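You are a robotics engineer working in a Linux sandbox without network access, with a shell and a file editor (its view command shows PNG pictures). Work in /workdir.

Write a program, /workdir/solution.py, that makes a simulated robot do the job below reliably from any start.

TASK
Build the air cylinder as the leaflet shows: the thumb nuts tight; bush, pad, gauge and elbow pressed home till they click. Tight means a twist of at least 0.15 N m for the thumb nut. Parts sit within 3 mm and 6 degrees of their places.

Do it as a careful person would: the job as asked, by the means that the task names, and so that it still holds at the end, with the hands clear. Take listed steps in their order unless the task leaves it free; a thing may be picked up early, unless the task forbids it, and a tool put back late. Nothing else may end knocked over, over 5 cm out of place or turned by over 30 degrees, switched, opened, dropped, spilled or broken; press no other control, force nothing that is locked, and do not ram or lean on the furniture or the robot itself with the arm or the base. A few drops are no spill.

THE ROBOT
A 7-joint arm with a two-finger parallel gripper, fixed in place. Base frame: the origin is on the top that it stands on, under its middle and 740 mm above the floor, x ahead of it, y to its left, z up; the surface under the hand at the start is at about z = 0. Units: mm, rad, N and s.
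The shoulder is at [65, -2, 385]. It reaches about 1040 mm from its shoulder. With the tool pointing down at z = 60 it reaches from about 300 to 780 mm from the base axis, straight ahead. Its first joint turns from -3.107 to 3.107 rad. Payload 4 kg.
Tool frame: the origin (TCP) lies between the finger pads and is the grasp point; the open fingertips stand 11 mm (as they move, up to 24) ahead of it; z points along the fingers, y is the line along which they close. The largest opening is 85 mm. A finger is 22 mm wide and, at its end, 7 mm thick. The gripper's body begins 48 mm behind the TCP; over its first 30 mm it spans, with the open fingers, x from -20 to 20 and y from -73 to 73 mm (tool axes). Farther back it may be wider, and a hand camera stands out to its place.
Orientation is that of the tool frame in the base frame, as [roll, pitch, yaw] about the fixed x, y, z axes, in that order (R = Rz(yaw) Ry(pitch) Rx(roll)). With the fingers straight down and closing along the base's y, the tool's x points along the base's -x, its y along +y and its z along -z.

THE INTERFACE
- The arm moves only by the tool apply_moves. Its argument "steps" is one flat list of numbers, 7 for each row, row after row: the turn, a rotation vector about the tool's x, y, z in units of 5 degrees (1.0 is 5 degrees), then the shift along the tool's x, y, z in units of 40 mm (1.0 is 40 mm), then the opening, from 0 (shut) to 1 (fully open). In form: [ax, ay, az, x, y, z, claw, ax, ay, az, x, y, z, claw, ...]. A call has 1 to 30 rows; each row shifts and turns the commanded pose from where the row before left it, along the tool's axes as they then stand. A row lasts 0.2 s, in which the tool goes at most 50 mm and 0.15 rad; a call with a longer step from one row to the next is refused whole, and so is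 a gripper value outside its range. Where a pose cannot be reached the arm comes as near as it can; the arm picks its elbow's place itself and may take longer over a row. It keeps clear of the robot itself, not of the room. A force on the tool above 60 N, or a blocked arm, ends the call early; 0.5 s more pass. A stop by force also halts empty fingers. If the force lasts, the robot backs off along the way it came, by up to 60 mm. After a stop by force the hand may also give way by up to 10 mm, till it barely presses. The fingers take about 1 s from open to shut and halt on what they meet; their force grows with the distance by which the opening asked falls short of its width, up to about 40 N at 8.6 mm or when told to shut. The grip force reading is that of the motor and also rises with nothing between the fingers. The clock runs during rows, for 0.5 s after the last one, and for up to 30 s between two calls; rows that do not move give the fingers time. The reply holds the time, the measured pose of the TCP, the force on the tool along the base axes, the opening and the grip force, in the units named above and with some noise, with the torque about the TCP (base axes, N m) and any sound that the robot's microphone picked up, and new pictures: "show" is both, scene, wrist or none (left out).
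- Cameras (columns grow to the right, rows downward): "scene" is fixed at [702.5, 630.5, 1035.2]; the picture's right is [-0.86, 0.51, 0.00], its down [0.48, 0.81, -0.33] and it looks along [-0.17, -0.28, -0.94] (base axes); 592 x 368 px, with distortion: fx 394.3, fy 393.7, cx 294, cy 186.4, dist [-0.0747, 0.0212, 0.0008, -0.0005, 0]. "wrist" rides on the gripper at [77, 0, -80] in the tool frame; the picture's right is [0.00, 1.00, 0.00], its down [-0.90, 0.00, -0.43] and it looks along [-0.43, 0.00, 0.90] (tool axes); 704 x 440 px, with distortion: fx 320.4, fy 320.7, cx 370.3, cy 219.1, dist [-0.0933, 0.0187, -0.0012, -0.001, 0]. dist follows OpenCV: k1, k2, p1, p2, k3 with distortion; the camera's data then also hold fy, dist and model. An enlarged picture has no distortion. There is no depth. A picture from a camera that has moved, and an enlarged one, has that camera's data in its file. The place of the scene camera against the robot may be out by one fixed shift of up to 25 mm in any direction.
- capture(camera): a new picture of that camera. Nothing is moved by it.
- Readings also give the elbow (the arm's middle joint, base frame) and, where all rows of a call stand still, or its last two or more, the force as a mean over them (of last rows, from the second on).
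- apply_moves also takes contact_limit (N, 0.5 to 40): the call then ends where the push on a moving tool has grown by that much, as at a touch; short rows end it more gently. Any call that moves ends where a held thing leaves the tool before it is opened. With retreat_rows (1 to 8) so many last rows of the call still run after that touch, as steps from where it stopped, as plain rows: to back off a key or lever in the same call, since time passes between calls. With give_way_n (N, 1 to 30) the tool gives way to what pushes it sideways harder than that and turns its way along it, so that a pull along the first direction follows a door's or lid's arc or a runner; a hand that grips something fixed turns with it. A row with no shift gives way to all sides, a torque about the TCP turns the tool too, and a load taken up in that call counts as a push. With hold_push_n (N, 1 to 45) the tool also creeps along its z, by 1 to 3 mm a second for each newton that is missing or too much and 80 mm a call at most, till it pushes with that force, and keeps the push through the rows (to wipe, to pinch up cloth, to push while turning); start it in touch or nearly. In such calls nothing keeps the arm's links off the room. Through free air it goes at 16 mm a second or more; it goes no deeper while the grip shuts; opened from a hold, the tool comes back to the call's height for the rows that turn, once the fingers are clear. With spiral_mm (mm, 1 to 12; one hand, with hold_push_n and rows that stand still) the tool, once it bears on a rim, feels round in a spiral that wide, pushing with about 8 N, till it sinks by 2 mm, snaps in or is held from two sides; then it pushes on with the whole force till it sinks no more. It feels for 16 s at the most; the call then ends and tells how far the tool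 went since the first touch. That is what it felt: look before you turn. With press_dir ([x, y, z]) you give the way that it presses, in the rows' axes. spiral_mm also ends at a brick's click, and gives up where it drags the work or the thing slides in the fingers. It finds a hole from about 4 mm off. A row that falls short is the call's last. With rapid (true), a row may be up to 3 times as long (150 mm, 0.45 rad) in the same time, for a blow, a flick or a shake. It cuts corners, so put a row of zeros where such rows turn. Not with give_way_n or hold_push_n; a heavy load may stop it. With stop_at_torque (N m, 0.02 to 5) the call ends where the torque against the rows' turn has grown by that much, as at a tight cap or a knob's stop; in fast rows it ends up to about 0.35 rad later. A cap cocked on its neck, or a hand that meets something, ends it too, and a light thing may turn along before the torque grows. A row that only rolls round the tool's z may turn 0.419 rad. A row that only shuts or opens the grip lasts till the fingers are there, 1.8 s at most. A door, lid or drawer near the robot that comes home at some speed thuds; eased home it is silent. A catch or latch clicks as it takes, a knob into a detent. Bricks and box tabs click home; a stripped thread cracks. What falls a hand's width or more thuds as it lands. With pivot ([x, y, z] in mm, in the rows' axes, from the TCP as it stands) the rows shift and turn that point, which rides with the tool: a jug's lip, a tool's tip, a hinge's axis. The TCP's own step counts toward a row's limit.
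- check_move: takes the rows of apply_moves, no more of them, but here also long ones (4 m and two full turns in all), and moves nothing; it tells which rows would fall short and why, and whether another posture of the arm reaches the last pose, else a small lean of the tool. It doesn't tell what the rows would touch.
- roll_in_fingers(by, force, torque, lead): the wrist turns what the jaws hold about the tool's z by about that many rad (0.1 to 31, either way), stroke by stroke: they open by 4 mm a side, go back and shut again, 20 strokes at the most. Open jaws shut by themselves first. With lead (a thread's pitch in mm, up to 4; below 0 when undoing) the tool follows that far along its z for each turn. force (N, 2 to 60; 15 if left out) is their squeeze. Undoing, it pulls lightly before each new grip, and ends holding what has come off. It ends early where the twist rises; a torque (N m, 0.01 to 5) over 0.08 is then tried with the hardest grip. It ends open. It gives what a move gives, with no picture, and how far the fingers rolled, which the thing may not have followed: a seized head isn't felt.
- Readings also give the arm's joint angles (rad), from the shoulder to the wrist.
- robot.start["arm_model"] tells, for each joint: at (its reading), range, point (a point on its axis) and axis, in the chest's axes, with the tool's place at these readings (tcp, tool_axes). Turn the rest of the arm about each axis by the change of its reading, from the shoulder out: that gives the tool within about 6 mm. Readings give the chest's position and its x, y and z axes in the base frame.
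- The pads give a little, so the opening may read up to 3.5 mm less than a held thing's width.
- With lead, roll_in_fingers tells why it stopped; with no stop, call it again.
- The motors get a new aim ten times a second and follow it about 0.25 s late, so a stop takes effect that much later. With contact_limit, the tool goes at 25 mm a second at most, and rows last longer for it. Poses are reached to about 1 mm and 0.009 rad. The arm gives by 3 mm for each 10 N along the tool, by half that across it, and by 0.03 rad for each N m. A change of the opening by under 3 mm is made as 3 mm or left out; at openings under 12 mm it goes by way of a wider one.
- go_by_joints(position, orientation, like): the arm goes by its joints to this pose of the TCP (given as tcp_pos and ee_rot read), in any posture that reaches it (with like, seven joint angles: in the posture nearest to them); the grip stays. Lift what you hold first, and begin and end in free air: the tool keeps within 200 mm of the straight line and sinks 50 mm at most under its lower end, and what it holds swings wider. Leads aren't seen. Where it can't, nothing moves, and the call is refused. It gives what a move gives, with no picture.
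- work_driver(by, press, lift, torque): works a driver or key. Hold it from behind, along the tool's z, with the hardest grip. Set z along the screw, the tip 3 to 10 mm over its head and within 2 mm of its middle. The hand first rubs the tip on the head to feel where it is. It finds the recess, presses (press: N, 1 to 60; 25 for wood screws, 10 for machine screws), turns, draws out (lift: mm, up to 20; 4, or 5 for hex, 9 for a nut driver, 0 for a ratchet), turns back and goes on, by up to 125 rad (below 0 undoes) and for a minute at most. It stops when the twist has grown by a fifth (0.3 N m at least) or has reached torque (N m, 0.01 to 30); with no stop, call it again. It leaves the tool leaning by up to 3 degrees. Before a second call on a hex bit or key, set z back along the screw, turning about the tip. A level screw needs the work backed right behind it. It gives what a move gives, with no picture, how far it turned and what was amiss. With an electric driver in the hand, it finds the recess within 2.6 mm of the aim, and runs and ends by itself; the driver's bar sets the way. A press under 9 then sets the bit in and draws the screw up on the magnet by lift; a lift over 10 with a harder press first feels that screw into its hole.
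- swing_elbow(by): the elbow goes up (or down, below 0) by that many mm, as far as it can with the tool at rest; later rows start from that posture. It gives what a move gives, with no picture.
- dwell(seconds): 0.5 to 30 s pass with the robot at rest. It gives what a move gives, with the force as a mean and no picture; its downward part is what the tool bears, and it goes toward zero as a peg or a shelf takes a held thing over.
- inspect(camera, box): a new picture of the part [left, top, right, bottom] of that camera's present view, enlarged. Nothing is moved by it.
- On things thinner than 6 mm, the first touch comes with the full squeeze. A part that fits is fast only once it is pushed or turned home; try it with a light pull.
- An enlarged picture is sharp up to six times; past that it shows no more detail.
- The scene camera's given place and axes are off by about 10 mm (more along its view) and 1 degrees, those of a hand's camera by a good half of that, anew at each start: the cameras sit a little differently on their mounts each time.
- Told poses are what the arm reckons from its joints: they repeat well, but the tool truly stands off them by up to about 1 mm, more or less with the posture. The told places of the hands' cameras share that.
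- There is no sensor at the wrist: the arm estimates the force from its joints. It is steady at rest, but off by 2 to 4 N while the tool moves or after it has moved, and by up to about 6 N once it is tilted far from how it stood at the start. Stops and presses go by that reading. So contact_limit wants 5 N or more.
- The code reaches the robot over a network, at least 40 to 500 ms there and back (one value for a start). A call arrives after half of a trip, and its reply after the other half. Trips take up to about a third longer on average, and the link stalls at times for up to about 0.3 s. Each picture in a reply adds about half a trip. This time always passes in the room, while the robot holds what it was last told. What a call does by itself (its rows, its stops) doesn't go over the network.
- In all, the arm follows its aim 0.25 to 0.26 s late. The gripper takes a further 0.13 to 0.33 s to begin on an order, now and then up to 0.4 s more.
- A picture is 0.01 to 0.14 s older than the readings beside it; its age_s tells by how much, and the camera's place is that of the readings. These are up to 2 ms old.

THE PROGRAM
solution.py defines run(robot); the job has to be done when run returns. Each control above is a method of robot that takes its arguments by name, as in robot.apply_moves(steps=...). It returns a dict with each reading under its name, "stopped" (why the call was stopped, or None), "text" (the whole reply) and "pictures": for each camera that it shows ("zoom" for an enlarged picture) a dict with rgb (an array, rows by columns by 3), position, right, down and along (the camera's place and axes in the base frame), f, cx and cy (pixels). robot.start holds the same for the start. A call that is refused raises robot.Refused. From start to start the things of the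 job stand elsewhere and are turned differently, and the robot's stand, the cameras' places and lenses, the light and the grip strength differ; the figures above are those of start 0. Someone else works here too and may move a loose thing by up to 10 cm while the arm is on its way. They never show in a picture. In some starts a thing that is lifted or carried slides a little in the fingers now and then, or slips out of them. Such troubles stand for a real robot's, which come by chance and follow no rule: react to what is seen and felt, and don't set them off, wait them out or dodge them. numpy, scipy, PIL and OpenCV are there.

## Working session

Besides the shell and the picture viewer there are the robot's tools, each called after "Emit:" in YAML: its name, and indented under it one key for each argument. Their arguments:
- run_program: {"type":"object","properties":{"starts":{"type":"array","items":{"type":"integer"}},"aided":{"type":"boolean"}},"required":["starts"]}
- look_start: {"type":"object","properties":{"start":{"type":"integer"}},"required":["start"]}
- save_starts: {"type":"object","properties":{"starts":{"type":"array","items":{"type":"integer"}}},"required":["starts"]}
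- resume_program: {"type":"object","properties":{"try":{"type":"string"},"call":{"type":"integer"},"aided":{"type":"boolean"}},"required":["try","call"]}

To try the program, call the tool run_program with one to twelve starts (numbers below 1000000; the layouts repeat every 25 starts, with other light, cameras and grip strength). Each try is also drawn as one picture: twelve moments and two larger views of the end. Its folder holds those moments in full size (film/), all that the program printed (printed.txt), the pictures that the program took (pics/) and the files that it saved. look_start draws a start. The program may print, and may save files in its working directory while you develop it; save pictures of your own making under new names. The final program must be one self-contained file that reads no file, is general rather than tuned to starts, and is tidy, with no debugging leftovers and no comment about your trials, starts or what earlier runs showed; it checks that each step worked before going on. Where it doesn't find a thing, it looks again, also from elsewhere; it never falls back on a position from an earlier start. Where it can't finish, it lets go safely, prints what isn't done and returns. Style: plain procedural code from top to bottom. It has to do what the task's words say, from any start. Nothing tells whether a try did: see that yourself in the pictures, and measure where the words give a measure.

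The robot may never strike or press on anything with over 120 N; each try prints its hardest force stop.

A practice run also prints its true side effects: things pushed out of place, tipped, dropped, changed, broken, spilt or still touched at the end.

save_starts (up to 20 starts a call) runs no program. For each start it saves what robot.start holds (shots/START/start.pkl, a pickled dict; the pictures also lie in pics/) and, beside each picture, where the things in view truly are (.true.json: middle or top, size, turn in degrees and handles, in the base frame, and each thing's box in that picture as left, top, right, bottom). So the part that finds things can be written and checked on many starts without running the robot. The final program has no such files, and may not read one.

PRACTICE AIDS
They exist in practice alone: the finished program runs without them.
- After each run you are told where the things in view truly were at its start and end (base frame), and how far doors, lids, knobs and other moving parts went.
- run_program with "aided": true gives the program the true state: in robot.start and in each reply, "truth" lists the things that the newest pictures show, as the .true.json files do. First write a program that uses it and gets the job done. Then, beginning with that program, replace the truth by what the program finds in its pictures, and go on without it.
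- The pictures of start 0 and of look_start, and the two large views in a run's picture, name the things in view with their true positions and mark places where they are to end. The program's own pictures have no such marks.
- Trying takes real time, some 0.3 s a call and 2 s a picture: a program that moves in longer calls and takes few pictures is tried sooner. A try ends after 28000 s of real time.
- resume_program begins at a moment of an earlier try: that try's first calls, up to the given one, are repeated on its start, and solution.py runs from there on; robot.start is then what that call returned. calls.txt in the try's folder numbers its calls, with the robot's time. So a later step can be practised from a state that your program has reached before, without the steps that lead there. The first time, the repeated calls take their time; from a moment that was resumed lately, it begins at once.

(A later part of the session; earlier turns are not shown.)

```bash
cd /workdir; cat src/p9_run.py src/p6_hand.py
```

```text
# ---------------------------------------------------------------- the job

def prepare(robot):
    """Finds the fixture and measures the camera's place on the hand."""
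    S.clear()
    lens = robot.start['pictures']['wrist']
    take_readings(robot.start)
    mount = inv(S['tool']) @ camera_pose(lens)
    S.update({'told mount': mount}, robot=robot, arm=robot.start['arm_model'], lens=lens, mount=mount, opening=WIDEST,
             held=None, swung=False, things=[], mistaken=[], failed=[], heard='', room=skin(STAND, 12)[0],
             clutter=np.zeros((0, 3)), table=280, dice=np.random.default_rng(0))
    unfold_arm()
    scene = robot.start['pictures']['scene']
    furnish(facing_leaflet(upright(find_fixture(scene)), scene))
    straighten_arm()
    S['table'] = 150
    furnish(facing_ports(*calibrate(S['fixture'])))
    S['things'] = [dict(kind='fixture', pose=S['fixture'], fitted=True)]


def seat_of(kind, number=0):
    x, y = RODS[number] if kind == 'nut' else dict(gauge=(-76, 0), elbow=(76, 0)).get(kind, (0, 0))
    return S['fixture'] @ frame((x, y, HEIGHTS[kind][3]))


def loose(kinds):
    """The loose parts of these kinds, the nearest to the fixture first."""
    return sorted((t for t in S['things'] if t['kind'] in kinds and not t['fitted']),
                  key=lambda t: np.linalg.norm((t['pose'] - S['fixture'])[:2, 3]))


def apart(a, b):
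    return cKDTree(apply(a['pose'], cloud(a['kind']))).query(apply(b['pose'], cloud(b['kind'])))[0].min()


def free_hand():
    """Puts down a part that is still held: where it was taken, or else on a bare place."""
    thing = S['held']
    if thing is None:
        return
    leave = thing['source']
    if any(T is leave['tool'] for T in S['failed']):
        spot, R = bench(thing)[0], placed(leave['pose'], (0, 0, 0))
        pose = placed(spin(Z, heading(spot - SHOULDER) - heading(leave['pose'][:3, 3] - SHOULDER)) @ R,
                      spot - lowest(thing['kind'], R) * Z)
        leave = dict(leave, pose=pose, tool=pose @ inv(thing['grip']))
    put_down(thing, leave)


def move_aside(thing):
    """Puts a loose part on a bare place."""
    for _ in range(7):
        try:
            free_hand()
            move = locate(thing) and (plan_move(thing, None) or plan_drag(thing))
            if not move:
                return
            if move['to'] == 'open':
                drag(thing, move['tool'], move['shift'])
            elif pick(thing, move):
                return put_down(thing, move['leave'])
        except RuntimeError as trouble:
            print(f'Trying again: {trouble}.')
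            note('TROUBLE', trouble)


def make_room():
    """Moves parts that lean on an earlier one, or that the growing cylinder would put out of reach."""
    for thing in loose(ORDER[1:]):
        kind, known = thing['kind'], S['things']
        earlier = ORDER[:ORDER.index(kind) + 4 * (kind == 'nut')]
        in_the_way = any(apart(thing, t) < 4 and abs(thing['pose'][2, 2]) < 0.99 and kind == 'piston' for t in loose(earlier))
        if not in_the_way and np.linalg.norm((thing['pose'] - S['fixture'])[:2, 3]) < 140:
            S['things'] = [t for t in known if t is thing or t['kind'] not in earlier]
            S['things'] += [dict(kind=k, pose=seat_of(k, earlier[:i].count(k)), fitted=True) for i, k in enumerate(earlier)]
            move = plan_move(thing, None)
            S['things'], in_the_way = known, not move or move['cost'] > 5
        note('room', kind, in_the_way)
        if in_the_way:
            move_aside(thing)


def next_move(kind, seat):
    """Finds a loose part of this kind, if need be by looking round afresh, and plans its next move (None if in its seat)."""
    for skew in (None, 0.9, -0.9):
        if skew is not None:
            take_stock(survey(skew), 640)
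            S['mistaken'] = []
        for thing in loose([kind]):
            if not locate(thing):
                continue
            if stands_in(thing, seat) and (kind != 'elbow' or snapped() or abs(askew(thing['pose'], seat)) < 0.8 * ASKEW):
                return thing, None
            move = plan_move(thing, seat)
            for other in [t for t in loose(ORDER) if not move and t is not thing and apart(thing, t) < 45]:
                move_aside(other)
                move = plan_move(thing, seat)
                if move:
                    break
            move = move or plan_drag(thing)
            if move:
                note('plan', move['to'], move.get('cost'), move.get('width'), [round(np.degrees(angle_between(move[k]['tool'][:3, 2], -Z))) for k in ('take', 'leave') if k in move], np.degrees(askew(thing['pose'], seat)))
                return thing, move
    raise LookupError(f'no {kind} was found within reach')


def fasten(thing, seat):
    """Spins or presses a part that stands in its seat; returns whether it is then seen to sit right."""
    kind = thing['kind']
    if kind == 'nut':
        thing['pose'] = placed(seat, [*thing['pose'][:2, 3], seat[2, 3] + 0.1 + PITCH * thing.setdefault('turns', 0)])
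        if thing['turns'] > 0.1:
            run_down(thing)
    if kind == 'elbow' and not snapped():
        off = seen_off(kind, raised(seat, 3))
        if off is None or abs(turn_of(off)[2]) > ASKEW:
            return False
    if kind in PRESSED and not press_home(thing):
        return False
    off = seen_off(kind, seat)
    if kind == 'nut' and off is not None and off[2, 3] > 1.5:
        thing['turns'] = (off[2, 3] - 0.7) / PITCH
        return False
    return off is not None and (abs(off[2, 3]) < 3 or kind in PRESSED)


def fit_part(kind, seat):
    """Brings one part into its seat, by way of the table if it has to be turned over or taken anew."""
    S['heard'], S['failed'] = '', []
    for _ in range(25):
        try:
            free_hand()
            thing, move = next_move(kind, seat)
            if move and move['to'] == 'front':
                swivel(thing, move['way'], move['side'])
            elif move and move['to'] == 'open':
                drag(thing, move['tool'], move['shift'])
            elif move:
                if not pick(thing, move):
                    continue
                if move['to'] == 'bench':
                    put_down(thing, move['leave'])
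                    continue
                S['heard'], thing['turns'] = '', FREE_TURNS
                base = insert(thing, move['leave'], 12 if move['to'] == 'seat' and kind != 'nut' else 5)
                let_go(move['leave']['opening'], HEIGHTS[kind][0] - level(base) + 20)
                keep(f"in_{kind}{_D['calls']}", move=move)
            if (move is None or move['to'] == 'seat') and fasten(thing, seat):
                thing.update(pose=placed(seat, [*thing['pose'][:2, 3], seat[2, 3]]) if kind == 'nut' else seat, fitted=True)
                return
        except RuntimeError as trouble:
            print(f'Trying again: {trouble}.')
            note('TROUBLE', trouble)
    raise LookupError(f'the {kind} would not go into its place')


def tighten_nuts():
    """Tightens the nuts crosswise, for three rounds and then till each resists at its first or second stroke."""
    nuts = [t for t in S['things'] if t['kind'] == 'nut' and t['fitted']]
    for rounds in range(1, 7):
        if max([tighten(nut) for nut in nuts]) <= min(2, rounds - 2):
            return True
    return False


def give_up():
    """Sets down whatever is held and draws the hand clear."""
    for _ in range(2):
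        try:
            free_hand()
        except RuntimeError as trouble:
            print(f'Trying again: {trouble}.')
    if S['held']:
        follow([raised(S['tool'], -S['tool'][2, 3])], stride=5, contact_limit=6)
        let_go(S['width'] + 12, 40)


def run(robot):
    left, tight = list(ORDER), False
    try:
        prepare(robot)
        views = survey()
        learn_colours(views)
        take_stock(views)
        S['table'] = 0
        keep('survey', views=views)
        make_room()
        while left:
            kind = left[0]
            fit_part(kind, seat_of(kind, ORDER.count(kind) - left.count(kind)))
            keep(f"done_{kind}{_D['calls']}")
            left.pop(0)
            if kind == 'nut' and 'nut' not in left:
                tight = tighten_nuts()
    except (LookupError, RuntimeError, robot.Refused) as trouble:
        note(_tb.format_exc())
        print(f'Stopped: {trouble}.')
        give_up()
    left += [] if tight else ['tightening the thumb nuts']
    print(f"Not done: {', '.join(left)}." if left else 'The air cylinder is built.')
# ---------------------------------------------------------------- looking closely

def two_views(point, size, skew=0.0):
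    """Pictures of a point from two sides."""
    views, outward = [], heading(point - SHOULDER)
    side = 1 if S['joints'][6] > 0 else -1
    bearing = outward + side * (skew + (0.8 if np.linalg.norm(point[:2]) < 700 else 1.5))
    for slope in (0.8, 0.45):
        if look_from(point, Z + slope * spin(Z, bearing)[:3, 0], 170 + 0.6 * size):
            views.append(picture(point, size))
            bearing = heading(camera(views[-1])[:3, 3] - point)
        bearing -= np.sign(wrap(bearing - outward) + 1e-9) * (1.7 if np.linalg.norm(point[:2]) < 700 else -1.7)
    return views


def settled(kind, T, views):
    """The pose with its better end up, and set exactly on end, on the table or a board, if it nearly is."""
    if kind in EITHER_END_UP and T[2, 2] < 0:
        T = T @ frame(height(kind) * Z, PI * X)
    if abs(T[2, 2]) > np.cos(0.03 + 1.2 / np.ptp(cloud(kind), axis=0).max()):
        centre = apply(T, middle(kind))
        T = frame(centre) @ swing(T[:3, 2], Z * np.sign(T[2, 2])) @ frame(-centre) @ T
        T = fit(views, SHAPES[kind], T, (2, 2, 2, 1e-4, 1e-4, 0.1), middle(kind), (0.8, 0.5))[0]
        foot = T[2, 3] + min(0, T[2, 2]) * height(kind)
        for floor in (0, BOARD):
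            if abs(floor - foot) < 3.5:
                T = raised(T, floor - foot)
    return T


def best_pose(thing, views, point, radius, floors):
    """The score and pose that suit a part best within a radius of a point, on any of the floors."""
    kind, others = thing['kind'], [t for t in S['things'] if t is not thing]
    sure = SCORES[kind][2]
    found = [rate(kind, thing['pose'], views)]
    for floor in floors:
        found += search(kind, views, spots(views, point, radius, floor), 3, floor)
    found = [f for f in found if not any(overlap(kind, f[1], t['kind'], t['pose']) for t in others)]
    found.sort(key=lambda f: -f[0])
    keep(f"locate{_D['calls']}", views=views, kind=kind, found=found)
    note('locate', kind, radius, [round(float(f[0]), 2) for f in sorted(found, key=lambda f: -f[0])[:4]])
    for score, T in found[:4]:
        if score > 0.6 and (T is found[0][1] or max(f[0] for f in found) < sure):
            found += other_ways(kind, T, views)
    return max(found, key=lambda f: f[0], default=(0, None))


def locate(thing, leads=4):
    """Measures a loose part where it was last seen, or finds it near there or on the fixture; else strikes it off."""
    kind, last = thing['kind'], apply(thing['pose'], Z * height(thing['kind']) / 2)
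    likely, seen, sure = SCORES[kind]
    away = np.linalg.norm((last - S['fixture'][:3, 3])[:2])
    looks = [(last, 70 + height(kind), 30 + height(kind) / 2, [0, 30] if away < 100 else [0]),
             (last * (1, 1, 0), 340, 170, [0])]
    if away < 250:
        looks.append((apply(S['fixture'], 70 * Z), 240, 100, [30, 116]))
    for point, size, radius, floors in looks:
        views = two_views(point, size)
        score, T = best_pose(thing, views, point, radius, floors) if views else (0, None)
        if point is last and 0.8 * likely < score < sure:
            views += two_views(point, size, 0.9)
            score, T = best_pose(thing, views, point, radius, floors)
        there = score > likely and point is last and np.linalg.norm(apply(T, Z * height(kind) / 2) - last) < 25
        if score > (seen if there else likely) and (there or leads):
            thing['pose'] = settled(kind, T, views)
            note('  at', score, thing['pose'][:3, 3], 'tilt', np.degrees(angle_between(T[:3, 2], Z)), 'low', lowest(kind, thing['pose']), 'moved', apply(T, Z * height(kind) / 2) - point)
            return there or locate(thing, leads - 1)
    S['mistaken'].append((kind, thing['pose']))
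    S['things'] = [t for t in S['things'] if t is not thing]
    return False


def closest_fit(view, kind, grip, poses, slack, pivot):
    """Tells apart rims that lie close together in a picture of the held part: fits poses round the given ones narrowly."""
    centre = apply(grip, pivot)
    ray = unit(centre - S['mount'][:3, 3])
    seeds = [frame(centre - nearer * ray, tilt * Y) @ frame(-centre) @ T
             for T, nearer, tilt in itertools.product(poses, (0, 5), (0, -0.1, 0.1))]
    fits = [fit([view], SHAPES[kind], T, slack, pivot, (0.7, 0.45, 0.3), within=0.2) for T in [grip] + seeds]
    return max(fits, key=lambda f: f[1] - 0.025 * np.linalg.norm(apply(f[0], pivot) - centre))[0]


def measure_load():
    """Measures how the held part sits in the fingers; returns the picture."""
    thing = S['held']
    kind, grip = thing['kind'], thing['grip']
    view = picture(apply(S['tool'] @ grip, Z * height(kind) / 2), 75 + 0.8 * np.ptp(cloud(kind), axis=0).max())
    own = dict(view, tool=np.eye(4), width=max(0, S['width'] - 3 * (kind == 'elbow')))
    slack = (0.1 if kind == 'spring' else 1, 0.2, 2, 0.004, 0.05, 0.1 if kind == 'cap' else 0.004)
    pivot = apply(inv(grip), Z * (fingertip(S['width']) - 6))
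    first = fit([own], SHAPES[kind], grip, slack, pivot)
    guess = climb(kind, np.array([grip] * 8), [own], (3, 0.3, 4), (0.01, 0.15, 0.1 if kind == 'cap' else 0.01), 12)[0][0]
    second = fit([own], SHAPES[kind], guess, slack, pivot)
    T, agreement = second if second[1] > first[1] + 0.04 + 0.015 * np.linalg.norm((second[0] - grip)[:3, 3]) else first
    if kind == 'nut' or kind in PRESSED:
        T = closest_fit(own, kind, grip, (first[0], second[0]), slack, pivot)
    keep(f"load{_D['calls']}", views=[view], kind=kind, grip=grip, found=T)
    note('load', kind, first[1], second[1], 'shift', apply(T, pivot) - apply(grip, pivot), 'turn', np.degrees(turn_of(T @ inv(grip))), 'w', S['width'])
    if agreement > 0.35:
        thing['grip'] = T
    return view


def built():
    """The fixture with the parts that are fitted."""
    return [s for t in S['things'] if t['fitted'] for s in moved(SHAPES[t['kind']], t['pose'])]


def drift(views, screens=()):
    """The small shift that puts the fixture and what is fitted to it where these pictures show them."""
    slack = (1, 1, 0.3, 1e-4, 1e-4, 1e-4)
    return fit(views, built(), np.eye(4), slack, S['fixture'][:3, 3], (1.5, 0.8, 0.5), screens)[0]


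# ---------------------------------------------------------------- taking and leaving

def raised(T, by):
    return frame(by * Z) @ T


def set_opening(opening):
    follow([], opening, rest=1)


def pick(thing, move):
    """Grips the part and lifts it; returns whether it is in the hand."""
    kind, take = thing['kind'], move['take']
    before = min((take['tool'] @ frame(-back * Z) for back in (60, 35)), key=lambda T: np.isinf(postures(T)[0][0]))
    if not reach(before, take['opening'], 2, take['tool']):
        note('no way to', before[:3, 3])
        S['failed'].append(take['tool'])
        return False
    view = picture(apply(take['pose'], Z * height(kind) / 2), 60 + np.ptp(cloud(kind), axis=0).max())
    T, agreement = fit([view], SHAPES[kind], thing['pose'], (2, 2, 0.2, 1e-3, 1e-3, 1e-3), middle(kind))
    shift = (T - thing['pose'])[:3, 3]
    note('pick', kind, 'agree', agreement, 'merit', merit(kind, T[None], [view])[0], 'shift', shift, 'open', take['opening'])
    if agreement < 0.3 or np.linalg.norm(shift) > 3:
        return False
    goal = frame(shift) @ take['tool']
    follow([goal @ frame(-25 * Z)], rest=1)
    follow([goal], rest=1, contact_limit=8)
    short = (inv(S['tool']) @ goal)[2, 3]
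    if short > 2.2:
        tips = [(x, y, fingertip(S['width'])) for x in (-8, 0, 8) for y in (-S['width'] / 2 - 4, S['width'] / 2 + 4)]
        S['clutter'] = np.vstack([S['clutter'], apply(S['tool'], tips)])
        follow([before])
        return False
    grip = inv(take['tool']) @ take['pose']
    grip[[0, 2], 3] = (inv(S['tool']) @ frame(shift) @ take['pose'])[[0, 2], 3]
    set_opening(0)
    note('gripped', S['width'], 'of', move['width'], 'off', (inv(goal) @ S['tool'])[:3, 3], _D['reply']['finger_force'])
    if not -2.9 < S['width'] - move['width'] < 2.5 or (inv(S['tool']) @ goal)[2, 3] > 2.2:
        S['failed'].append(take['tool'])
        set_opening(take['opening'])
        follow([before])
        return False
    S['held'] = thing
    thing.update(grip=grip, width=S['width'], source=take)
    if follow([raised(S['tool'], 12)], stride=5, contact_limit=20):
        let_go(take['opening'], 40)
        return False
    follow([raised(S['tool'], 14), raised(S['tool'], 14) @ frame(-30 * Z)], stride=15)
    return True


def unload():
    """Notes that the held part stays where it now is."""
    thing, S['held'] = S['held'], None
    if thing:
        thing['pose'] = S['tool'] @ thing['grip']


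def let_go(opening, by):
    """Opens the fingers and raises the hand."""
    unload()
    set_opening(opening)
    follow([raised(S['tool'], 12)], stride=6)
    follow([raised(S['tool'], by)])


def steer(goal):
    """Brings the tool to a pose close by as exactly as the arm allows."""
    for _ in range(3):
        follow([goal], stride=15, rest=1)
        if np.linalg.norm((S['tool'] - goal)[:3, 3]) < 0.45:
            break


def put_down(thing, leave):
    """Sets the held part on the table."""
    above = raised(leave['tool'], 25)
    if not reach(above, None, 2, leave['tool']):
        S['failed'].append(leave['tool'])
        raise RuntimeError('there is no way to put the part down')
    measure_load()
    goal = leave['pose'] @ inv(thing['grip'])
    steer(raised(goal, 10))
    follow([raised(goal, -0.5)], rest=1, contact_limit=6)
    let_go(leave['opening'], 50)


def downward():
    """Straight down, in the tool's axes."""
    return (-S['tool'][2, :3]).tolist()


def drag(thing, tool, shift):
    """Draws a part over the table under the shut fingertips."""
    S['failed'].append(tool)
    thing.setdefault('drawn', []).append(shift)
    if reach(raised(tool, 25), 0, 1, tool):
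        steer(raised(tool, 8))
        follow([raised(tool, -5)], stride=3, rest=1, contact_limit=6)
        follow([], rest=4, hold_push_n=7, press_dir=downward())
        note('drag from', (S['tool'] - tool)[:3, 3], S['force'], shift)
        follow([frame(shift) @ S['tool']], stride=3, contact_limit=18)
        note('dragged', (S['tool'] - tool)[:3, 3], S['force'])
        thing['pose'] = frame((S['tool'] - tool)[:3, 3] * (0.8, 0.8, 0)) @ thing['pose']
        follow([raised(S['tool'], 30)], stride=8)


# ---------------------------------------------------------------- fitting and fastening

def insert(thing, leave, push):
    """Lines the held part up over its seat and lowers it till it meets something; returns the seat as it then sees it."""
    kind = thing['kind']
    arrives, enters, planned, ends = HEIGHTS[kind]
    pose, hand = raised(leave['pose'], -planned), hand_boxes(S['width'])
    if reach(raised(pose, arrives) @ inv(thing['grip']), None, 1, leave['tool']):
        if arrives > enters + 20:
            measure_load()
        for attempt in range(5):
            steer(raised(pose, enters + 7) @ inv(thing['grip']))
            view = measure_load()
            here = drift([view], moved(SHAPES[kind], S['tool'] @ thing['grip'])) @ pose
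            here = frame(0.4 * attempt * spin(Z, 2.4 * attempt)[:3, 0]) @ here
            lower = underside(leave['tool'], hand) - underside(leave['pose'] @ inv(thing['grip']), hand)
            stops = planned + (max(0, lower) if planned > ends else 0)
            engaged = ENGAGED.get(kind, stops + 1.7)
            steer(raised(here, enters + 4) @ inv(thing['grip']))
            note('lined', (S['tool'] @ thing['grip'] - raised(here, enters + 4))[:3, 3], 'F', S['force'])
            follow([raised(here, stops - 1) @ inv(thing['grip'])], stride=4, rest=1, contact_limit=8)
            note('lowered to', level(here), 'of', stops, 'off', (S['tool'] @ thing['grip'] - here)[:2, 3], 'F', S['force'])
            if level(here) > engaged and kind in ENGAGED and (attempt or kind in ('nut', 'gauge', 'elbow')):
                follow([], rest=3, hold_push_n=push, spiral_mm=2.5 if kind == 'nut' else 4, press_dir=downward())
                note('spiral to', level(here), 'off', (S['tool'] @ thing['grip'] - here)[:2, 3], _brief(_D['reply']))
            if (BESIDE_ROD if kind == 'nut' else 0) < level(here) < engaged:
                return here
            follow([raised(S['tool'], max(0, enters + 3 - level(here)))], stride=8)
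    S['failed'].append(leave['tool'])
    raise RuntimeError(f'the {kind} was not brought into its seat')


def level(base):
    """How high the held part's foot is over a pose."""
    return (inv(base) @ S['tool'] @ S['held']['grip'])[2, 3]


def roll_rows(by, pace, opening):
    count = int(abs(by) / pace) + 1
    return [0, 0, float(np.degrees(by / count)) / 5, 0, 0, 0, opening / WIDEST] * count


def free_roll(most):
    """How far, up to a limit, the arm can roll the tool from where it stands."""
    for by in np.linspace(most, 0, 7):
        if arm_follows([S['tool'] @ spin(Z, a) for a in np.linspace(0, by, 12)]):
            return by
    return 0.0


def on_nut(place, yaw):
    """The tool's pose for holding a nut whose foot is at that place, with the knuckles over the piston rod."""
    tips = max(place[2] + 10.5, S['fixture'][2, 3] + 127.5)
    return frame((*place[:2], tips + fingertip(22)), Z * yaw) @ DOWN


def take_hold(nut):
    """Sets the open fingers round a nut on its rod and rolls them back; returns how far they can roll from there."""
    place, points = nut['pose'][:3, 3], obstacles(nut['pose'][:3, 3], nut)
    tools = [on_nut(place, yaw) for yaw in np.arange(12) * PI / 6]
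    strains, rolls = postures(tools)
    for k in np.argsort(strains + abs(rolls))[:5]:
        if gap(tools[k], hand_boxes(31), points) > 1 and reach(raised(tools[k], 45), 31, 1, tools[k]):
            steer(raised(tools[k], 16))
            if follow([tools[k]], stride=5, contact_limit=10):
                continue
            ahead = free_roll(1.8)
            back = free_roll(ahead - 3.6)
            call('apply_moves', steps=roll_rows(back, 0.4, 31))
            if ahead - back > 1.2:
                return ahead - back
    raise RuntimeError('a nut cannot be reached')


def run_down(nut):
    """Spins a nut down its rod by the turns that it has left to go, stroke by stroke, in a light grip."""
    count = int(2 * PI * nut['turns'] / take_hold(nut)) + 1
    by = 2 * PI * nut['turns'] / count
    for stroke in range(count):
        lead = PITCH * by / (2 * PI)
        sink = S['tool'][2, 3] - on_nut(nut['pose'][:3, 3] - lead * Z, 0)[2, 3]
        rows = roll_rows(0, 1, 31) + roll_rows(-by * (stroke > 0), 0.4, 31) + [0, 0, 0, 0, 0, float(sink) / 80, 31 / WIDEST]
        stopped = call('apply_moves', steps=rows + roll_rows(0, 1, 19) + roll_rows(by, 0.4, 19))['stopped']
        note('stroke', by, S['tool'][:3, 3], S['width'], S['force'], S['joints'])
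        if stopped or S['width'] < 20.3:
            break
        nut.update(pose=raised(nut['pose'], -lead), turns=nut['turns'] - by / (2 * PI))
    let_go(31, 35)
    if nut['turns'] > 0.01:
        raise RuntimeError('the nut did not run down')


def tighten(nut):
    """Turns a nut in the hardest grip till it resists time after time with the twist wanted; returns the strokes taken."""
    stroke = min(take_hold(nut), 2.8)
    start = on_nut(nut['pose'][:3, 3], heading(S['tool'][:3, 0]))
    for strokes in range(1, 8):
        steer(start)
        set_opening(0)
        follow([S['tool'] @ spin(Z, stroke - 1)], stop_at_torque=2.5 * TIGHT)
        note('  turned', stroke, bool(_D['reply']['stopped']), _D['reply']['torque'][2], S['width'], _D['reply']['finger_force'])
        resisted = 0
        for _ in range(4):
            call('dwell', seconds=1.5)
            resisted += bool(call('apply_moves', steps=roll_rows(0.25, 0.06, 0), stop_at_torque=TIGHT)['stopped'])
        note('  resisted', resisted)
        set_opening(31)
        if resisted >= 3:
            break
    let_go(31, 35)
    return strokes


def swivel(elbow, way, side):
    """Pushes the outlet of the elbow, which stands loose in its port, round with the shut fingertips."""
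    if not reach(raised(way[0], 40), 0, 1, way[0]):
        S['failed'].append(way[0])
        return
    steer(raised(way[0], 16))
    if follow(way[:1], stride=4, rest=1, contact_limit=8):
        S['failed'].append(way[0])
    else:
        follow(way[1:], stride=3, rest=2, contact_limit=12)
        note('swivelled', len(way), (S['tool'] - way[-1])[:3, 3], S['force'])
        nearest = np.argmin([np.linalg.norm(T - S['tool']) for T in way])
        follow([way[max(0, nearest - 1)]], stride=3)
        elbow['pose'] = elbow['pose'] @ spin(Z, -side * max(0, nearest - 1) * PI / 12)
    follow([raised(S['tool'], 40)], stride=10)


def snapped():
    return 'snap' in S['heard'] or 'click' in S['heard']


def press_home(thing):
    """Presses a part that sits in its seat straight down with the fingertips, till it snaps in."""
    opening = 15 if thing['kind'] == 'bush' else 0
    top = apply(thing['pose'], Z * height(thing['kind']))
    points, boxes = obstacles(top, thing), hand_boxes(opening)
    yaws, slants = np.array(list(itertools.product(np.arange(24) * PI / 12, (0, -0.15, 0.15, -0.35, 0.35)))).T
    tools = [frame(top, Z * yaw) @ DOWN @ spin(Y, slant) @ frame((9 * np.sign(slant), 0, -fingertip(opening)))
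             for yaw, slant in zip(yaws, slants)]
    room = np.array([min(gap(raised(T, rise), boxes[2:], points) for rise in (-5, 10, 30)) for T in tools])
    strains, rolls = postures(tools)
    for k in np.argsort(strains + roll_cost(rolls) + 4 / room.clip(0.1, 12) + 8 * abs(slants))[:4]:
        if room[k] > 1.5 and reach(raised(tools[k], 45), opening, 1, tools[k]):
            steer(raised(tools[k], 6))
            follow([raised(tools[k], -9)], stride=3, contact_limit=8)
            note('touch', (S['tool'] - tools[k])[:3, 3], S['force'], 'room', room[k], 'slant', slants[k])
            follow([], rest=15, hold_push_n=42, press_dir=downward())
            note('pressed', (S['tool'] - tools[k])[:3, 3], _brief(_D['reply']))
            follow([raised(S['tool'], 8)], stride=4)
            follow([raised(tools[k], 45)], stride=15)
            if snapped():
                return True
    return False


def seen_off(kind, seat):
    """The part's pose against its seat, as pictures show it; None if they do not show it there."""
    for size in (110 + height(kind) / 2, 190):
        views = two_views(apply(seat, Z * height(kind) / 2), size)
        T, agreement = fit(views, SHAPES[kind], seat, (1, 1, 2, 0.02, 0.02, 0.08), middle(kind), screens=built())
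        score = agreement + merit(kind, T[None], views)[0]
        keep(f"check_{kind}{_D['calls']}", views=views, kind=kind, seat=seat)
        note('check', kind, len(views), score, (inv(seat) @ T)[:3, 3], np.degrees(turn_of(inv(seat) @ T)))
        if score > 0.6:
            return inv(seat) @ T
    return None
```

```bash
cd /workdir; cat src/p1_things.py src/p3_see.py; cat dev/s6.py
```

```text
# ---------------------------------------------------------------- the things of the job

SEE_THROUGH = ('glass', 'wire')
RODS = [(-31, -31), (31, 31), (31, -31), (-31, 31)]
HEXAGON = circle(6)[:, [1, 0]][::-1]
FORWARD = dict(at=(0, 0, 28), turn=(PI / 2, 0, 0))

# Each shape stands as in the finished cylinder, with its foot at z = 0. The fixture's y points to the leaflet.
SHAPES = dict(
    fixture=[block('board', (-97, -52, 0), (97, 52, 8)), block('steel', (-39, -39, 8), (39, 39, 30)),
             block('steel', (-92, -14.8, 8), (-39, 14.8, 30)), block('steel', (39, -14.8, 8), (92, 14.8, 30)),
             solid('steel', [(31.5, 22.6), (34, 22.6), (36, 20.4)]),
             solid('black', [(30, 4.5)], at=(-76, 0, 0)), solid('black', [(30, 5.5)], at=(76, 0, 0)),
             *[solid('steel', [(30, 2.8), (124.8, 2.8), (126.3, 2)], at=(x, y, 0)) for x, y in RODS],
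             *[solid('steel', [(8.8, 5.5)], at=(x, y, 0)) for x in (-84, 84) for y in (-38, 38)]],
    barrel=[solid('glass', [(0, 27), (70, 27)], [(0, 24), (70, 24)])],
    piston=[solid('steel', [(0, 21), (1, 21.8), (4, 21.8)]), solid('black', [(4, 22.5), (9.5, 22.5)]),
            solid('steel', [(9.5, 21.8), (14, 21.8)]), solid('steel', [(14, 6), (121, 6), (122, 5)]),
            solid('steel', [(122, 4), (129.7, 4), (131, 2.7)])],
    tube=[solid('blue', [(0, 11), (1.3, 12.4), (18.7, 12.4), (20, 11)], [(0, 7.7), (1.2, 6.5), (18.8, 6.5), (20, 7.7)])],
    ring=[solid('orange', [(0, 10.5), (1, 11.5), (9, 11.5), (10, 10.5)], [(0, 7.7), (1.2, 6.5), (8.8, 6.5), (10, 7.7)])],
    spring=[solid('wire', [(1.2, 15.9), (41.6, 15.9)], [(1.2, 13.9), (41.6, 13.9)])],
    cap=[solid('red', [(0, 20.4), (2, 22.6), (6, 22.6)], [(0, 9.2), (6, 9.2)]),
         block('red', (-40, -40, 6), (40, 40, 22), [(6, 9.2), (22, 9.2)]),
         solid('red', [(22, 15), (34, 15)], [(22, 9.2), (33, 9.2), (34, 10.3)]),
         *[solid('black', [(22, 3.8)], at=(x, y, 0)) for x, y in RODS]],
    nut=[solid('brass', [(0, 7), (9.5, 7)], [(0, 4.5), (1.2, 3.3), (9.5, 3.3)]),
         solid('brass', [(9.5, 11.1), (20, 11), (21, 10.1)], [(9.5, 3.4), (21, 3.4)])],
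    bush=[solid('brass', [(0, 8), (1, 9), (16.3, 9)], [(0, 7.5), (1, 6.5), (16.3, 6.5)]),
          solid('brass', [(16.3, 14), (24, 14), (25, 13)], [(16.3, 6.5), (25, 6.7)])],
    pad=[solid('black', [(0, 9), (10.5, 9)], [(0, 4.2), (10.5, 4.2)]),
         solid('black', [(10.5, 15.8), (17.6, 16), (20, 13.5)])],
    gauge=[solid('brass', [(0, 2.8), (1.2, 4), (10.2, 4)]), solid('brass', [(10.2, 1), (17.5, 1)], corners=8.6 * HEXAGON),
           solid('black', [(17.5, 16.2), (19.4, 18), (33, 18)]), solid('white', [(33, 16.5), (34.2, 16.5)])],
    elbow=[solid('brass', [(0, 3.75), (1.25, 5), (10, 5)]), solid('brass', [(10, 1), (16, 1)], corners=9.3 * HEXAGON),
           solid('black', [(16, 8), (35, 8), (37, 6)]), solid('black', [(0, 6.5), (19.2, 6.5)], **FORWARD),
           solid('red', [(19.2, 5.9), (22, 5.9)], [(19.2, 2.75), (22, 2.75)], **FORWARD)])

# Points along the spring's wire: seven turns, flattened at both ends.
WINDING = np.linspace(-3.5, 3.5, 150)
COIL = np.c_[14.9 * np.cos(2 * PI * WINDING), 14.9 * np.sin(2 * PI * WINDING),
             np.interp(WINDING, (-3.5, -2.75, 2.75, 3.5), (1.3, 1.7, 41.1, 41.5))]

ORDER = ['barrel', 'piston', 'tube', 'ring', 'spring', 'cap', 'nut', 'nut', 'nut', 'nut', 'bush', 'pad', 'gauge', 'elbow']

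# The tilts, in degrees, at which each part comes to rest on a flat top, the usual ones more than once.
RESTS = dict(barrel=[0, 0, 0, 12, 90], piston=[0, 0, 98], tube=[0, 0, 0, 90], ring=[0, 0, 35, 90], spring=[0, 0, 90],
             cap=[0, 0, 0, 0, 0, 180], nut=[0, 0, 68, 90, 180], bush=[0, 0, 73, 90, 180], pad=[0, 0, 90, 180],
             gauge=[0, 0, 90, 180], elbow=[90, 94, 159, 180])

# The scores from which a find is worth a closer look, counts as the part, and is the part beyond doubt.
SCORES = dict(dict.fromkeys(ORDER, (1.0, 1.25, 1.4)), barrel=(0.8, 0.8, 0.85), piston=(1.0, 1.05, 1.15),
              spring=(1.05, 1.15, 1.35), elbow=(1.0, 1.0, 1.25))

# Where the pads may press on a part: width, stretch of its axis, and the frame along whose y they close.
PLAIN = np.eye(4)
GRIPS = dict(barrel=[(54, 0, 70, PLAIN)], piston=[(12, 14, 121, PLAIN)], tube=[(24.6, 1, 19, PLAIN)],
             ring=[(23, 0.5, 9.5, PLAIN)], spring=[(32.6, 1, 42, PLAIN)],
             cap=[(30, 22, 34, spin(Z, a)) for a in (0, PI / 6, PI / 3)],
             nut=[(22.2, 10, 20.5, PLAIN)], bush=[(28, 16, 25, PLAIN), (18, 1, 16, PLAIN)], pad=[(32, 10, 18, PLAIN)],
             gauge=[(36, 18, 34, PLAIN)],
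             elbow=[(27.2, 25.5, 30.5, frame((0, -5.6, 0))), (18.6, 10, 16, PLAIN),
                    *[(16, 17, 35, spin(Z, PI / 2 + a)) for a in (0, -0.5, 0.5)],
                    *[(13, 9, 19, frame(**FORWARD) @ spin(Z, a)) for a in (0, -0.4, 0.4)],
                    *[(10, 1, 9.5, spin(Z, a)) for a in (0, -0.4, 0.4)],
                    *[(37, -4, 4, frame((0, 0, 18.5), Z * a) @ spin(X, PI / 2)) for a in (0, PI / 2)]])

# Heights of a part's foot over the table: where it arrives, where it enters, where it is let go and where it ends.
HEIGHTS = dict(barrel=(140, 36, 30, 30), piston=(140, 100, 36, 36), tube=(178, 167, 96, 50), ring=(178, 167, 100, 70),
               spring=(178, 167, 69, 50), cap=(180, 121, 94, 94), nut=(138, 126.3, 116, 116), bush=(178, 167, 112, 112),
               pad=(178, 167, 158, 158), gauge=(44, 30, 20, 20), elbow=(44, 30, 20, 20))

# A part has entered its seat once its foot is below this height; a nut that sinks much deeper has missed its rod.
ENGAGED, BESIDE_ROD = dict(nut=123.8, bush=122, pad=165.5, gauge=24.5, elbow=24.5), 118.5

BOARD = 9
EITHER_END_UP = ('barrel', 'tube', 'ring', 'spring')
PRESSED = ('bush', 'pad', 'gauge', 'elbow')

# The nuts' thread: its pitch, the turns that bring a nut almost onto the cap, and the twist (N m) taken for tight.
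PITCH, FREE_TURNS, TIGHT = 1.0, 5.9, 0.18

# How far (rad) the elbow's outlet may point off the front when it is pressed home.
ASKEW = 0.05

# The table's front edge, the wall and the leaflet in the fixture's frame; the robot's stand and mast in the base frame.
FRONT_EDGE, WALL = -380, 400
LEAFLET = [solid('white', [(-170, 1), (170, 1)], corners=[(0, 232), (0, 400), (-275, 400), (-275, 335)],
                 turn=(0, PI / 2, 0))]
STAND = [block('black', (-90, -145, 96), (135, 212, 145)), solid('black', [(0, 125), (20, 125)]),
         solid('black', [(20, 60), (96, 60)], at=(0, 0, 0)), solid('white', [(145, 60), (440, 60)], at=(60, 0, 0)),
         solid('black', [(145, 28), (1000, 28)], at=(-38, 163, 0))]


# ---------------------------------------------------------------- pictures

# Mean and spread of log(red / green), log(blue / green) and log(brightness), all taken against the table's green.
COLOURS = dict(
    table=[(0, 0, -0.05), (0.04, 0.04, 0.28)], board=[(0.25, 0.14, -0.13), (0.04, 0.04, 0.2)],
    steel=[(0.2, 0.05, 0.3), (0.06, 0.06, 0.35)], white=[(0.18, 0.12, 0.72), (0.05, 0.05, 0.18)],
    black=[(0.18, 0.03, -0.75), (0.08, 0.09, 0.42)], blue=[(-0.17, 0.6, 0), (0.12, 0.15, 0.42)],
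    orange=[(0.73, -0.54, 0.42), (0.12, 0.2, 0.35)], red=[(1.02, 0, 0.2), (0.24, 0.08, 0.4)],
    brass=[(0.32, -0.34, 0), (0.13, 0.18, 0.6)], glass=[(0.08, 0.12, -0.05), (0.06, 0.045, 0.2)],
    wire=[(0.18, 0.06, 0.14), (0.05, 0.06, 0.3)], wood=[(0.365, -0.21, 0.55), (0.022, 0.035, 0.13)])
NAMES = list(COLOURS)
UNSEEN = 64 ** 3
SIGHT = np.array([0, -0.2, 0.98])


def camera_pose(shot):
    u, _, v = np.linalg.svd(np.c_[shot['right'], shot['down'], shot['along']])
    T = np.eye(4)
    T[:3, :3], T[:3, 3] = u @ v, shot['position']
    return T


def camera(view):
    return view['tool'] @ S['mount']


def project(view, P):
    return P[..., :2] / P[..., 2:] * view['f'] + view['centre']


def picture(point, size):
    """An enlarged picture, about size mm high, round a point."""
    lens, P = S['lens'], apply(inv(S['tool'] @ S['mount']), point)
    x = P[:2] / P[2]
    u, v = x * (1 + lens['dist'][0] * (x @ x) + lens['dist'][1] * (x @ x) ** 2) * lens['f'] + (lens['cx'], lens['cy'])
    rows, columns = lens['rgb'].shape[:2]
    high = np.clip(size * lens['f'] / P[2], rows / 6, rows)
    wide = high * columns / rows
    left, top = np.clip(u - wide / 2, 0, columns - wide), np.clip(v - high / 2, 0, rows - high)
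    shot = call('inspect', camera='wrist', box=[int(n) for n in (left, top, left + wide, top + high)])['pictures']['zoom']
    return dict(tool=camera_pose(shot) @ inv(S['told mount']), rgb=shot['rgb'], f=shot['f'],
                centre=np.array([shot['cx'], shot['cy']]), scale=shot['f'] / P[2], width=S['width'])


def look_from(point, wish, distance, roll=None):
    """Puts the camera about that far from the point, as near to the wished direction and wrist roll as it can."""
    roll = 0.7 * S['joints'][6] if roll is None else roll
    sight = S['mount'][:3, :3] @ unit(SIGHT)
    ways = [unit(wish)] + [np.sin(a) * out + np.cos(a) * Z for a in (0.12, 0.3, 0.5, 0.7, 0.9) for out in circle(12)]
    choices = sorted(itertools.product(ways, (1, 1.25, 1.6)), key=lambda c: angle_between(c[0], wish) + c[1])
    boxes, points, tries = load_boxes(), obstacles(point), 0
    for way, farther in choices:
        eye = point + way * distance * farther
        ray = placed(swing(Z, -way), eye)
        if gap(ray, np.array([[(-5, -5, 0), (5, 5, distance * farther - 70)]]), points) < 3:
            continue
        poses = [swing(-Z, -way) @ spin(Z, yaw) @ DOWN @ swing(sight, Z) for yaw in np.arange(16) * PI / 8]
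        poses = [placed(R, eye - R[:3, :3] @ S['mount'][:3, 3]) for R in poses]
        poses = [(T, r) for T, strain, r in zip(poses, *postures(poses)) if strain < 0.1 and abs(r) < 2.8]
        for T, _ in sorted(poses, key=lambda c: abs(c[1] - roll) + angle_between(c[0][:3, 2], -Z)):
            if clearance(T, boxes, points) > 25:
                tries += 1
                if tries == 7 and 'fixture' in S:
                    straighten_arm()
                if tries > 20 or travel(T, rest=2):
                    return tries <= 20
    return False


def learn_colours(views):
    """Tabulates, for every pixel colour, how much likelier each paint is than the table or a board."""
    rgb = np.vstack([v['rgb'][::3, ::3].reshape(-1, 3) for v in views]) + 8.0
    hue = np.log(rgb[:, [0, 2]] / rgb[:, 1:2])
    green = (hue.sum(1) < -0.19) & (hue[:, 0] < 0.04) & (hue[:, 1] > -0.45) & (rgb[:, 1] > 50)
    if green.mean() < 0.03:
        return False
    levels = np.arange(64) * 4 + 9.5
    c = np.log(np.stack(np.meshgrid(levels, levels, levels, indexing='ij'), -1).reshape(-1, 3)
               / np.median(rgb[green], 0)).astype(np.float32)
    c = np.c_[c[:, 0] - c[:, 1], c[:, 2] - c[:, 1], c.max(1)]
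    likely = {name: np.exp(-0.5 * (((c - mean) / sigma) ** 2).sum(1)) / np.prod(sigma)
              for name, (mean, sigma) in COLOURS.items()}
    ground = (likely['table'] + likely['board']) / 2 + 4
    odds = np.array([np.log((likely[name] + 0.15 * ground) / ground).clip(None, 2.5) for name in NAMES])
    odds[NAMES.index('brass'), likely['wood'] > 800] = 0
    S['odds'] = np.c_[odds, np.zeros(len(NAMES))].astype(np.float16)
    return True


def hand_shape(view):
    return moved([block('black', *box) for box in hand_boxes(view['width'])[:10]], view['tool'])


def coarse(view):
    """A picture as searches use it, with the fingers blanked: colour codes, blurred edge directions and bright lines."""
    if 'coarse' not in view:
        shrink = min(1.0, 2.0 / view['scale'])
        rgb = cv2.resize(view['rgb'], None, fx=shrink, fy=shrink, interpolation=cv2.INTER_AREA)
        small = dict(f=view['f'] * shrink, centre=(view['centre'] + 0.5) * shrink - 0.5)
        smooth = cv2.GaussianBlur(rgb.astype(np.float32), (0, 0), 0.7)
        code = (smooth / 4).astype(np.int32) @ np.array([4096, 64, 1], np.int32)
        dx, dy = (cv2.Sobel(np.log(smooth + 25), -1, *d) / 8 for d in ((1, 0), (0, 1)))
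        edges = np.stack([(dx * dx - dy * dy).sum(2), 2 * (dx * dy).sum(2)], -1)
        edges /= np.linalg.norm(edges, axis=2, keepdims=True) + 0.002
        red = np.log(smooth[..., 0] + 10)
        lines = (red - cv2.GaussianBlur(red, (0, 0), 2 * view['scale'] * shrink)).clip(-0.25, 0.25)
        blank = np.zeros(code.shape, np.uint8)
        for box in hand_boxes(view['width'])[:8]:
            P = apply(inv(S['mount']), list(itertools.product(*(box + [[-2], [2]]).T)))
            P[:, 2] = P[:, 2].clip(5)
            cv2.fillConvexPoly(blank, cv2.convexHull(project(small, P).astype(np.int32)), 1)
        blank[[0, -1]], blank[:, [0, -1]] = 1, 1
        code[blank > 0], edges[blank > 0], lines[blank > 0] = UNSEEN, 0, 0
        view['coarse'] = dict(small, code=code, lines=lines, edges=cv2.GaussianBlur(edges, (0, 0), 1.3).astype(np.float16))
    return view['coarse']


def pixels(small, P):
    """Rows and columns of points in the camera's frame; what falls outside lands on the blank border."""
    rows, columns = small['code'].shape
    depth = small['f'] / P[..., 2].clip(1)
    return ((P[..., 1] * depth + small['centre'][1] + 0.5).clip(0, rows - 1).astype(np.int32),
            (P[..., 0] * depth + small['centre'][0] + 0.5).clip(0, columns - 1).astype(np.int32))


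# ---------------------------------------------------------------- matching shapes to pictures

def sphere(count):
    z, a = 1 - (2 * np.arange(count) + 1) / count, np.arange(count) * 2.39996
    return np.c_[np.sqrt(1 - z * z) * np.cos(a), np.sqrt(1 - z * z) * np.sin(a), z]


ASPECTS = sphere(240)


def aspect(kind, number):
    """Samples of what a thing shows from one side: surface point, paint, edge point and direction, point beside it."""
    if ('skin', kind) not in S:
        S['skin', kind] = skin(SHAPES[kind], 4 if kind == 'fixture' else 2)
    if ('aspect', kind, number) not in S:
        shape, eye, count = SHAPES[kind], 600 * ASPECTS[number], 160 if kind == 'fixture' else 56
        points, normals, owner = S['skin', kind]
        share = (normals @ ASPECTS[number]).clip(0)
        share[share > 0] *= ~hidden(shape, (points + 0.2 * normals)[share > 0], eye)
        picks = np.searchsorted(np.cumsum(share) / share.sum(), (np.arange(count) + 0.5) / count)
        edge, along = outline(shape, eye, 2)
        k = np.linspace(0, len(edge) - 1, count).astype(int)
        paints = [NAMES.index(shape[i]['colour']) for i in owner[picks]]
        flat = swing(Z, ASPECTS[number])[:3, :3]
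        round_about = points[picks, None] + np.vstack([r * circle(7) for r in (5, 9, 14)]) @ flat.T
        apart = cKDTree(points @ flat[:, :2]).query(round_about @ flat[:, :2])[0]
        beside = round_about[np.arange(count), abs(apart - 4.5).argmin(1)]
        beside[apart.max(1) < 3] = beside[apart.max(1).argmax()]
        S['aspect', kind, number] = np.c_[points[picks], paints, edge[k], along[k], beside].astype(np.float32)
    return S['aspect', kind, number]


def match(kind, poses, views):
    """How well the pictures agree with the thing at each of many poses: by colour, and by edges."""
    colour, edge, weight = np.zeros((3, len(poses)))
    for view in views:
        small, C = coarse(view), (inv(camera(view)) @ poses).astype(np.float32)
        k = np.flatnonzero(small['code'][pixels(small, C[:, :3, :3] @ middle(kind) + C[:, :3, 3])] != UNSEEN)
        if not len(k):
            continue
        R, t = C[k, :3, :3], C[k, None, :3, 3]
        numbers, which = np.unique((-(t @ R)[:, 0] @ ASPECTS.T).argmax(1), return_inverse=True)
        samples = np.array([aspect(kind, n) for n in numbers])[which]
        R = R.transpose(0, 2, 1)
        code, beside = (small['code'][pixels(small, samples[..., i:i + 3] @ R + t)] for i in (0, 10))
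        paint, P, D = samples[..., 3].astype(int), samples[..., 4:7] @ R + t, samples[..., 7:10] @ R
        du, dv = (D[..., i] * P[..., 2] - P[..., i] * D[..., 2] for i in (0, 1))
        e = small['edges'][pixels(small, P)].astype(np.float32)
        on, off = (S['odds'][paint, c].astype(np.float32) for c in (code, beside))
        colour[k] += (on - 0.7 * off.clip(0)).mean(1)
        edge[k] += ((e[..., 0] * (dv * dv - du * du) - e[..., 1] * 2 * du * dv) / (du * du + dv * dv + 1e-6)).mean(1)
        weight[k] += (code != UNSEEN).mean(1)
    return colour / (weight + 0.4), edge / (weight + 0.4)


def merit(kind, poses, views):
    colour, edge = match(kind, poses, views)
    return 0.25 * colour + edge


def gleam(kind, poses, views):
    """How well bright lines in the pictures follow the spring's wire at each of many poses."""
    total, weight = np.zeros((2, len(poses)))
    for view in views:
        small, C = coarse(view), inv(camera(view)) @ poses
        wire = pixels(small, COIL @ C[:, :3, :3].transpose(0, 2, 1) + C[:, None, :3, 3])
        total += small['lines'][wire].mean(1)
        weight += (small['code'][wire] != UNSEEN).mean(1)
    return 10 * total / (weight + 0.4)


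def height(kind):
    return max(s['outer'][-1, 0] for s in SHAPES[kind])


def middle(kind):
    return Z * min(25, height(kind) / 2)


def climb(kind, poses, views, shift, turn, rounds=8, brood=24, judge=merit):
    """Improves each pose by ever smaller random changes; returns the poses, best first, and their merits."""
    for size in np.geomspace(1, 0.12, rounds):
        young = np.repeat(poses, brood, 0)
        change = S['dice'].normal(size=(len(young), 6)) * size * np.r_[shift, turn]
        change[::brood] = 0
        centre = young[:, :3, :3] @ middle(kind) + young[:, :3, 3]
        young[:, :3, :3] = turns(change[:, 3:]) @ young[:, :3, :3]
        young[:, :3, 3] = centre + change[:, :3] - young[:, :3, :3] @ middle(kind)
        merits = judge(kind, young, views).reshape(-1, brood)
        poses = young[np.arange(len(poses)) * brood + merits.argmax(1)]
    order = np.argsort(-merits.max(1))
    return poses[order], merits.max(1)[order]


def measure(view, shape, T, span, screens=()):
    """Finds the shape's edges in a picture within span mm of where the pose T puts them.

    Gives points of the shape, the planes through the camera on which they were seen, and weights."""
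    C = inv(camera(view)) @ T
    step = max(1.0, 3 / view['scale'])
    P, D = outline(shape, inv(C)[:3, 3], step, moved([*hand_shape(view), *screens], inv(T)))
    seen = apply(C, P)
    uv = project(view, seen)
    k = (uv > 4).all(1) & (uv < np.array(view['rgb'].shape[1::-1]) - 5).all(1) & (seen[:, 2] > 20)
    if k.sum() < 8:
        return None
    P, uv = P[k], uv[k]
    along = unit(project(view, apply(C, P + 0.1 * D[k])) - uv)
    across = along[:, ::-1] * [1, -1]
    span = max(1.5, span * view['f'] / seen[k, 2].mean())
    t = np.arange(-int(span) - 3, int(span) + 4.0)
    smooth = cv2.GaussianBlur(view['rgb'].astype(np.float32), (0, 0), 0.8)
    spots = uv[:, None] + t[:, None] * across[:, None]
    line = sum(cv2.remap(smooth, (spots + s * along[:, None]).astype(np.float32), None, cv2.INTER_LINEAR,
                         borderMode=cv2.BORDER_REPLICATE) for s in (-1.5, 0, 1.5)) / 3
    slope = np.linalg.norm(line[:, 2:] - line[:, :-2], axis=2) / 2
    a, b, c, t = slope[:, :-2], slope[:, 1:-1], slope[:, 2:], t[2:-2]
    appeal = np.where((b >= a) & (b > c), np.sqrt(b), 0) * np.exp(-0.7 * (t / span) ** 2)
    best = np.arange(len(uv)), appeal.argmax(1)
    a, b, c = a[best], b[best], c[best]
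    uv = uv + (t[best[1]] + np.clip(0.5 * (a - c) / (a - 2 * b + c - 1e-6), -0.5, 0.5))[:, None] * across
    planes = unit(np.cross(np.c_[uv - view['centre'], np.full(len(uv), view['f'])], np.c_[along, np.zeros(len(uv))]))
    return dict(view=view, points=P, planes=planes, weights=(appeal[best] > 0) * b * b / (b * b + 12),
                trust=step / 5 / max(0.12, 0.35 / view['scale']) ** 2)


def solve(found, T, prior, pivot, slack, tolerance):
    """The pose that best explains measured edges, held to the prior pose by a slack in shift and turn."""
    stiffness = 1 / np.square(slack)
    for _ in range(4):
        centre = apply(T, pivot)
        H = np.diag(stiffness)
        g = stiffness * np.r_[centre - apply(prior, pivot), turn_of(T @ inv(prior))]
        for m in found:
            eye, P = camera(m['view']), apply(T, m['points'])
            N = m['planes'] @ eye[:3, :3].T
            m['miss'] = (m['planes'] * apply(inv(eye), P)).sum(1)
            J = np.c_[N, np.cross(P - centre, N)]
            w = m['weights'] * m['trust'] / (1 + (m['miss'] / tolerance) ** 2) ** 2
            H, g = H + J.T @ (J * w[:, None]), g + J.T @ (w * m['miss'])
        x = -np.linalg.solve(H, g)
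        T = frame(centre + x[:3], x[3:]) @ frame(-centre) @ T
    return T


def fit(views, shape, T, slack, pivot=(0, 0, 0), spans=(2.5, 1.5, 0.8, 0.5), screens=(), within=0.45):
    """Refines a pose on the edges; also tells what share of the outline lies within so many mm of one."""
    prior = T
    for span in spans:
        found = [m for m in (measure(view, shape, T, span, screens) for view in views) if m]
        if not found:
            return T, 0.0
        T = solve(found, T, prior, pivot, slack, max(0.9 * within, 0.7 * span))
    return T, np.concatenate([m['weights'] * (abs(m['miss']) < max(within, 0.9 / m['view']['scale'])) for m in found]).mean()


exec(open('/workdir/dev/env.py').read())
def keep(*a,**k): pass
_D=dict(calls=0)
def show(found,views,n=5):
    for sc,T in found[:n]:
        v=facing(views,apply(T,middle('spring')))
        print('   ',round(sc,2),apply(T,middle('spring')).round(1),np.degrees(angle_between(T[:3,2],Z)).round(),'low %.1f'%lowest('spring',T),'col/edge',np.array(match('spring',T[None],v)).ravel(),'gleam',gleam('spring',T[None],v),'agree %.2f'%fit(v,SHAPES['spring'],T,[1e-3]*6,spans=(.5,))[1],len(v))
for a in sys.argv[1:]:
    run,name=a.split(':'); d=state(run,name); views=d['views']
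    for v in views: v.pop('coarse',None)
    if len(S['odds'])!=len(NAMES): learn_colours(state(run,'survey')['views']); o=S['odds']; state(run,name); S['odds']=o
    t=time.time()
    if name=='survey':
        pl=spots(views, apply(S['fixture'], -200 * Y), 640); f=search('spring',views,pl)+search('spring',views,pl,3)
        f=[x for x in f if not any(overlap('spring',x[1],t_['kind'],t_['pose']) for t_ in S['things'] if t_['kind']!='spring')]
    else:
        v=views[0]; rays=[(camera(v)[:3,3],camera(v)[:3,:3]@unit(np.r_[np.array(v['rgb'].shape[1::-1])/2-v['centre'],v['f']])) for v in views]
        P=np.mean([o+r*(15-o[2])/r[2] for o,r in rays],0); rad=170 if v['scale']<2 else 52
        f=search('spring',views,spots(views,P,rad),3)
        f=[x for x in f if not any(overlap('spring',x[1],t_['kind'],t_['pose']) for t_ in S['things'] if t_['kind']!='spring')]
        for sc,T in f[:2]:
            if sc>.6: f+=other_ways('spring',T,views)
    f.sort(key=lambda x:-x[0]); g=[]
    for x in f:
        if all(np.linalg.norm(apply(x[1],middle('spring'))-apply(y[1],middle('spring')))>4 for y in g): g.append(x)
    print(a,'%.1fs'%(time.time()-t)); show(g,views,4)
```

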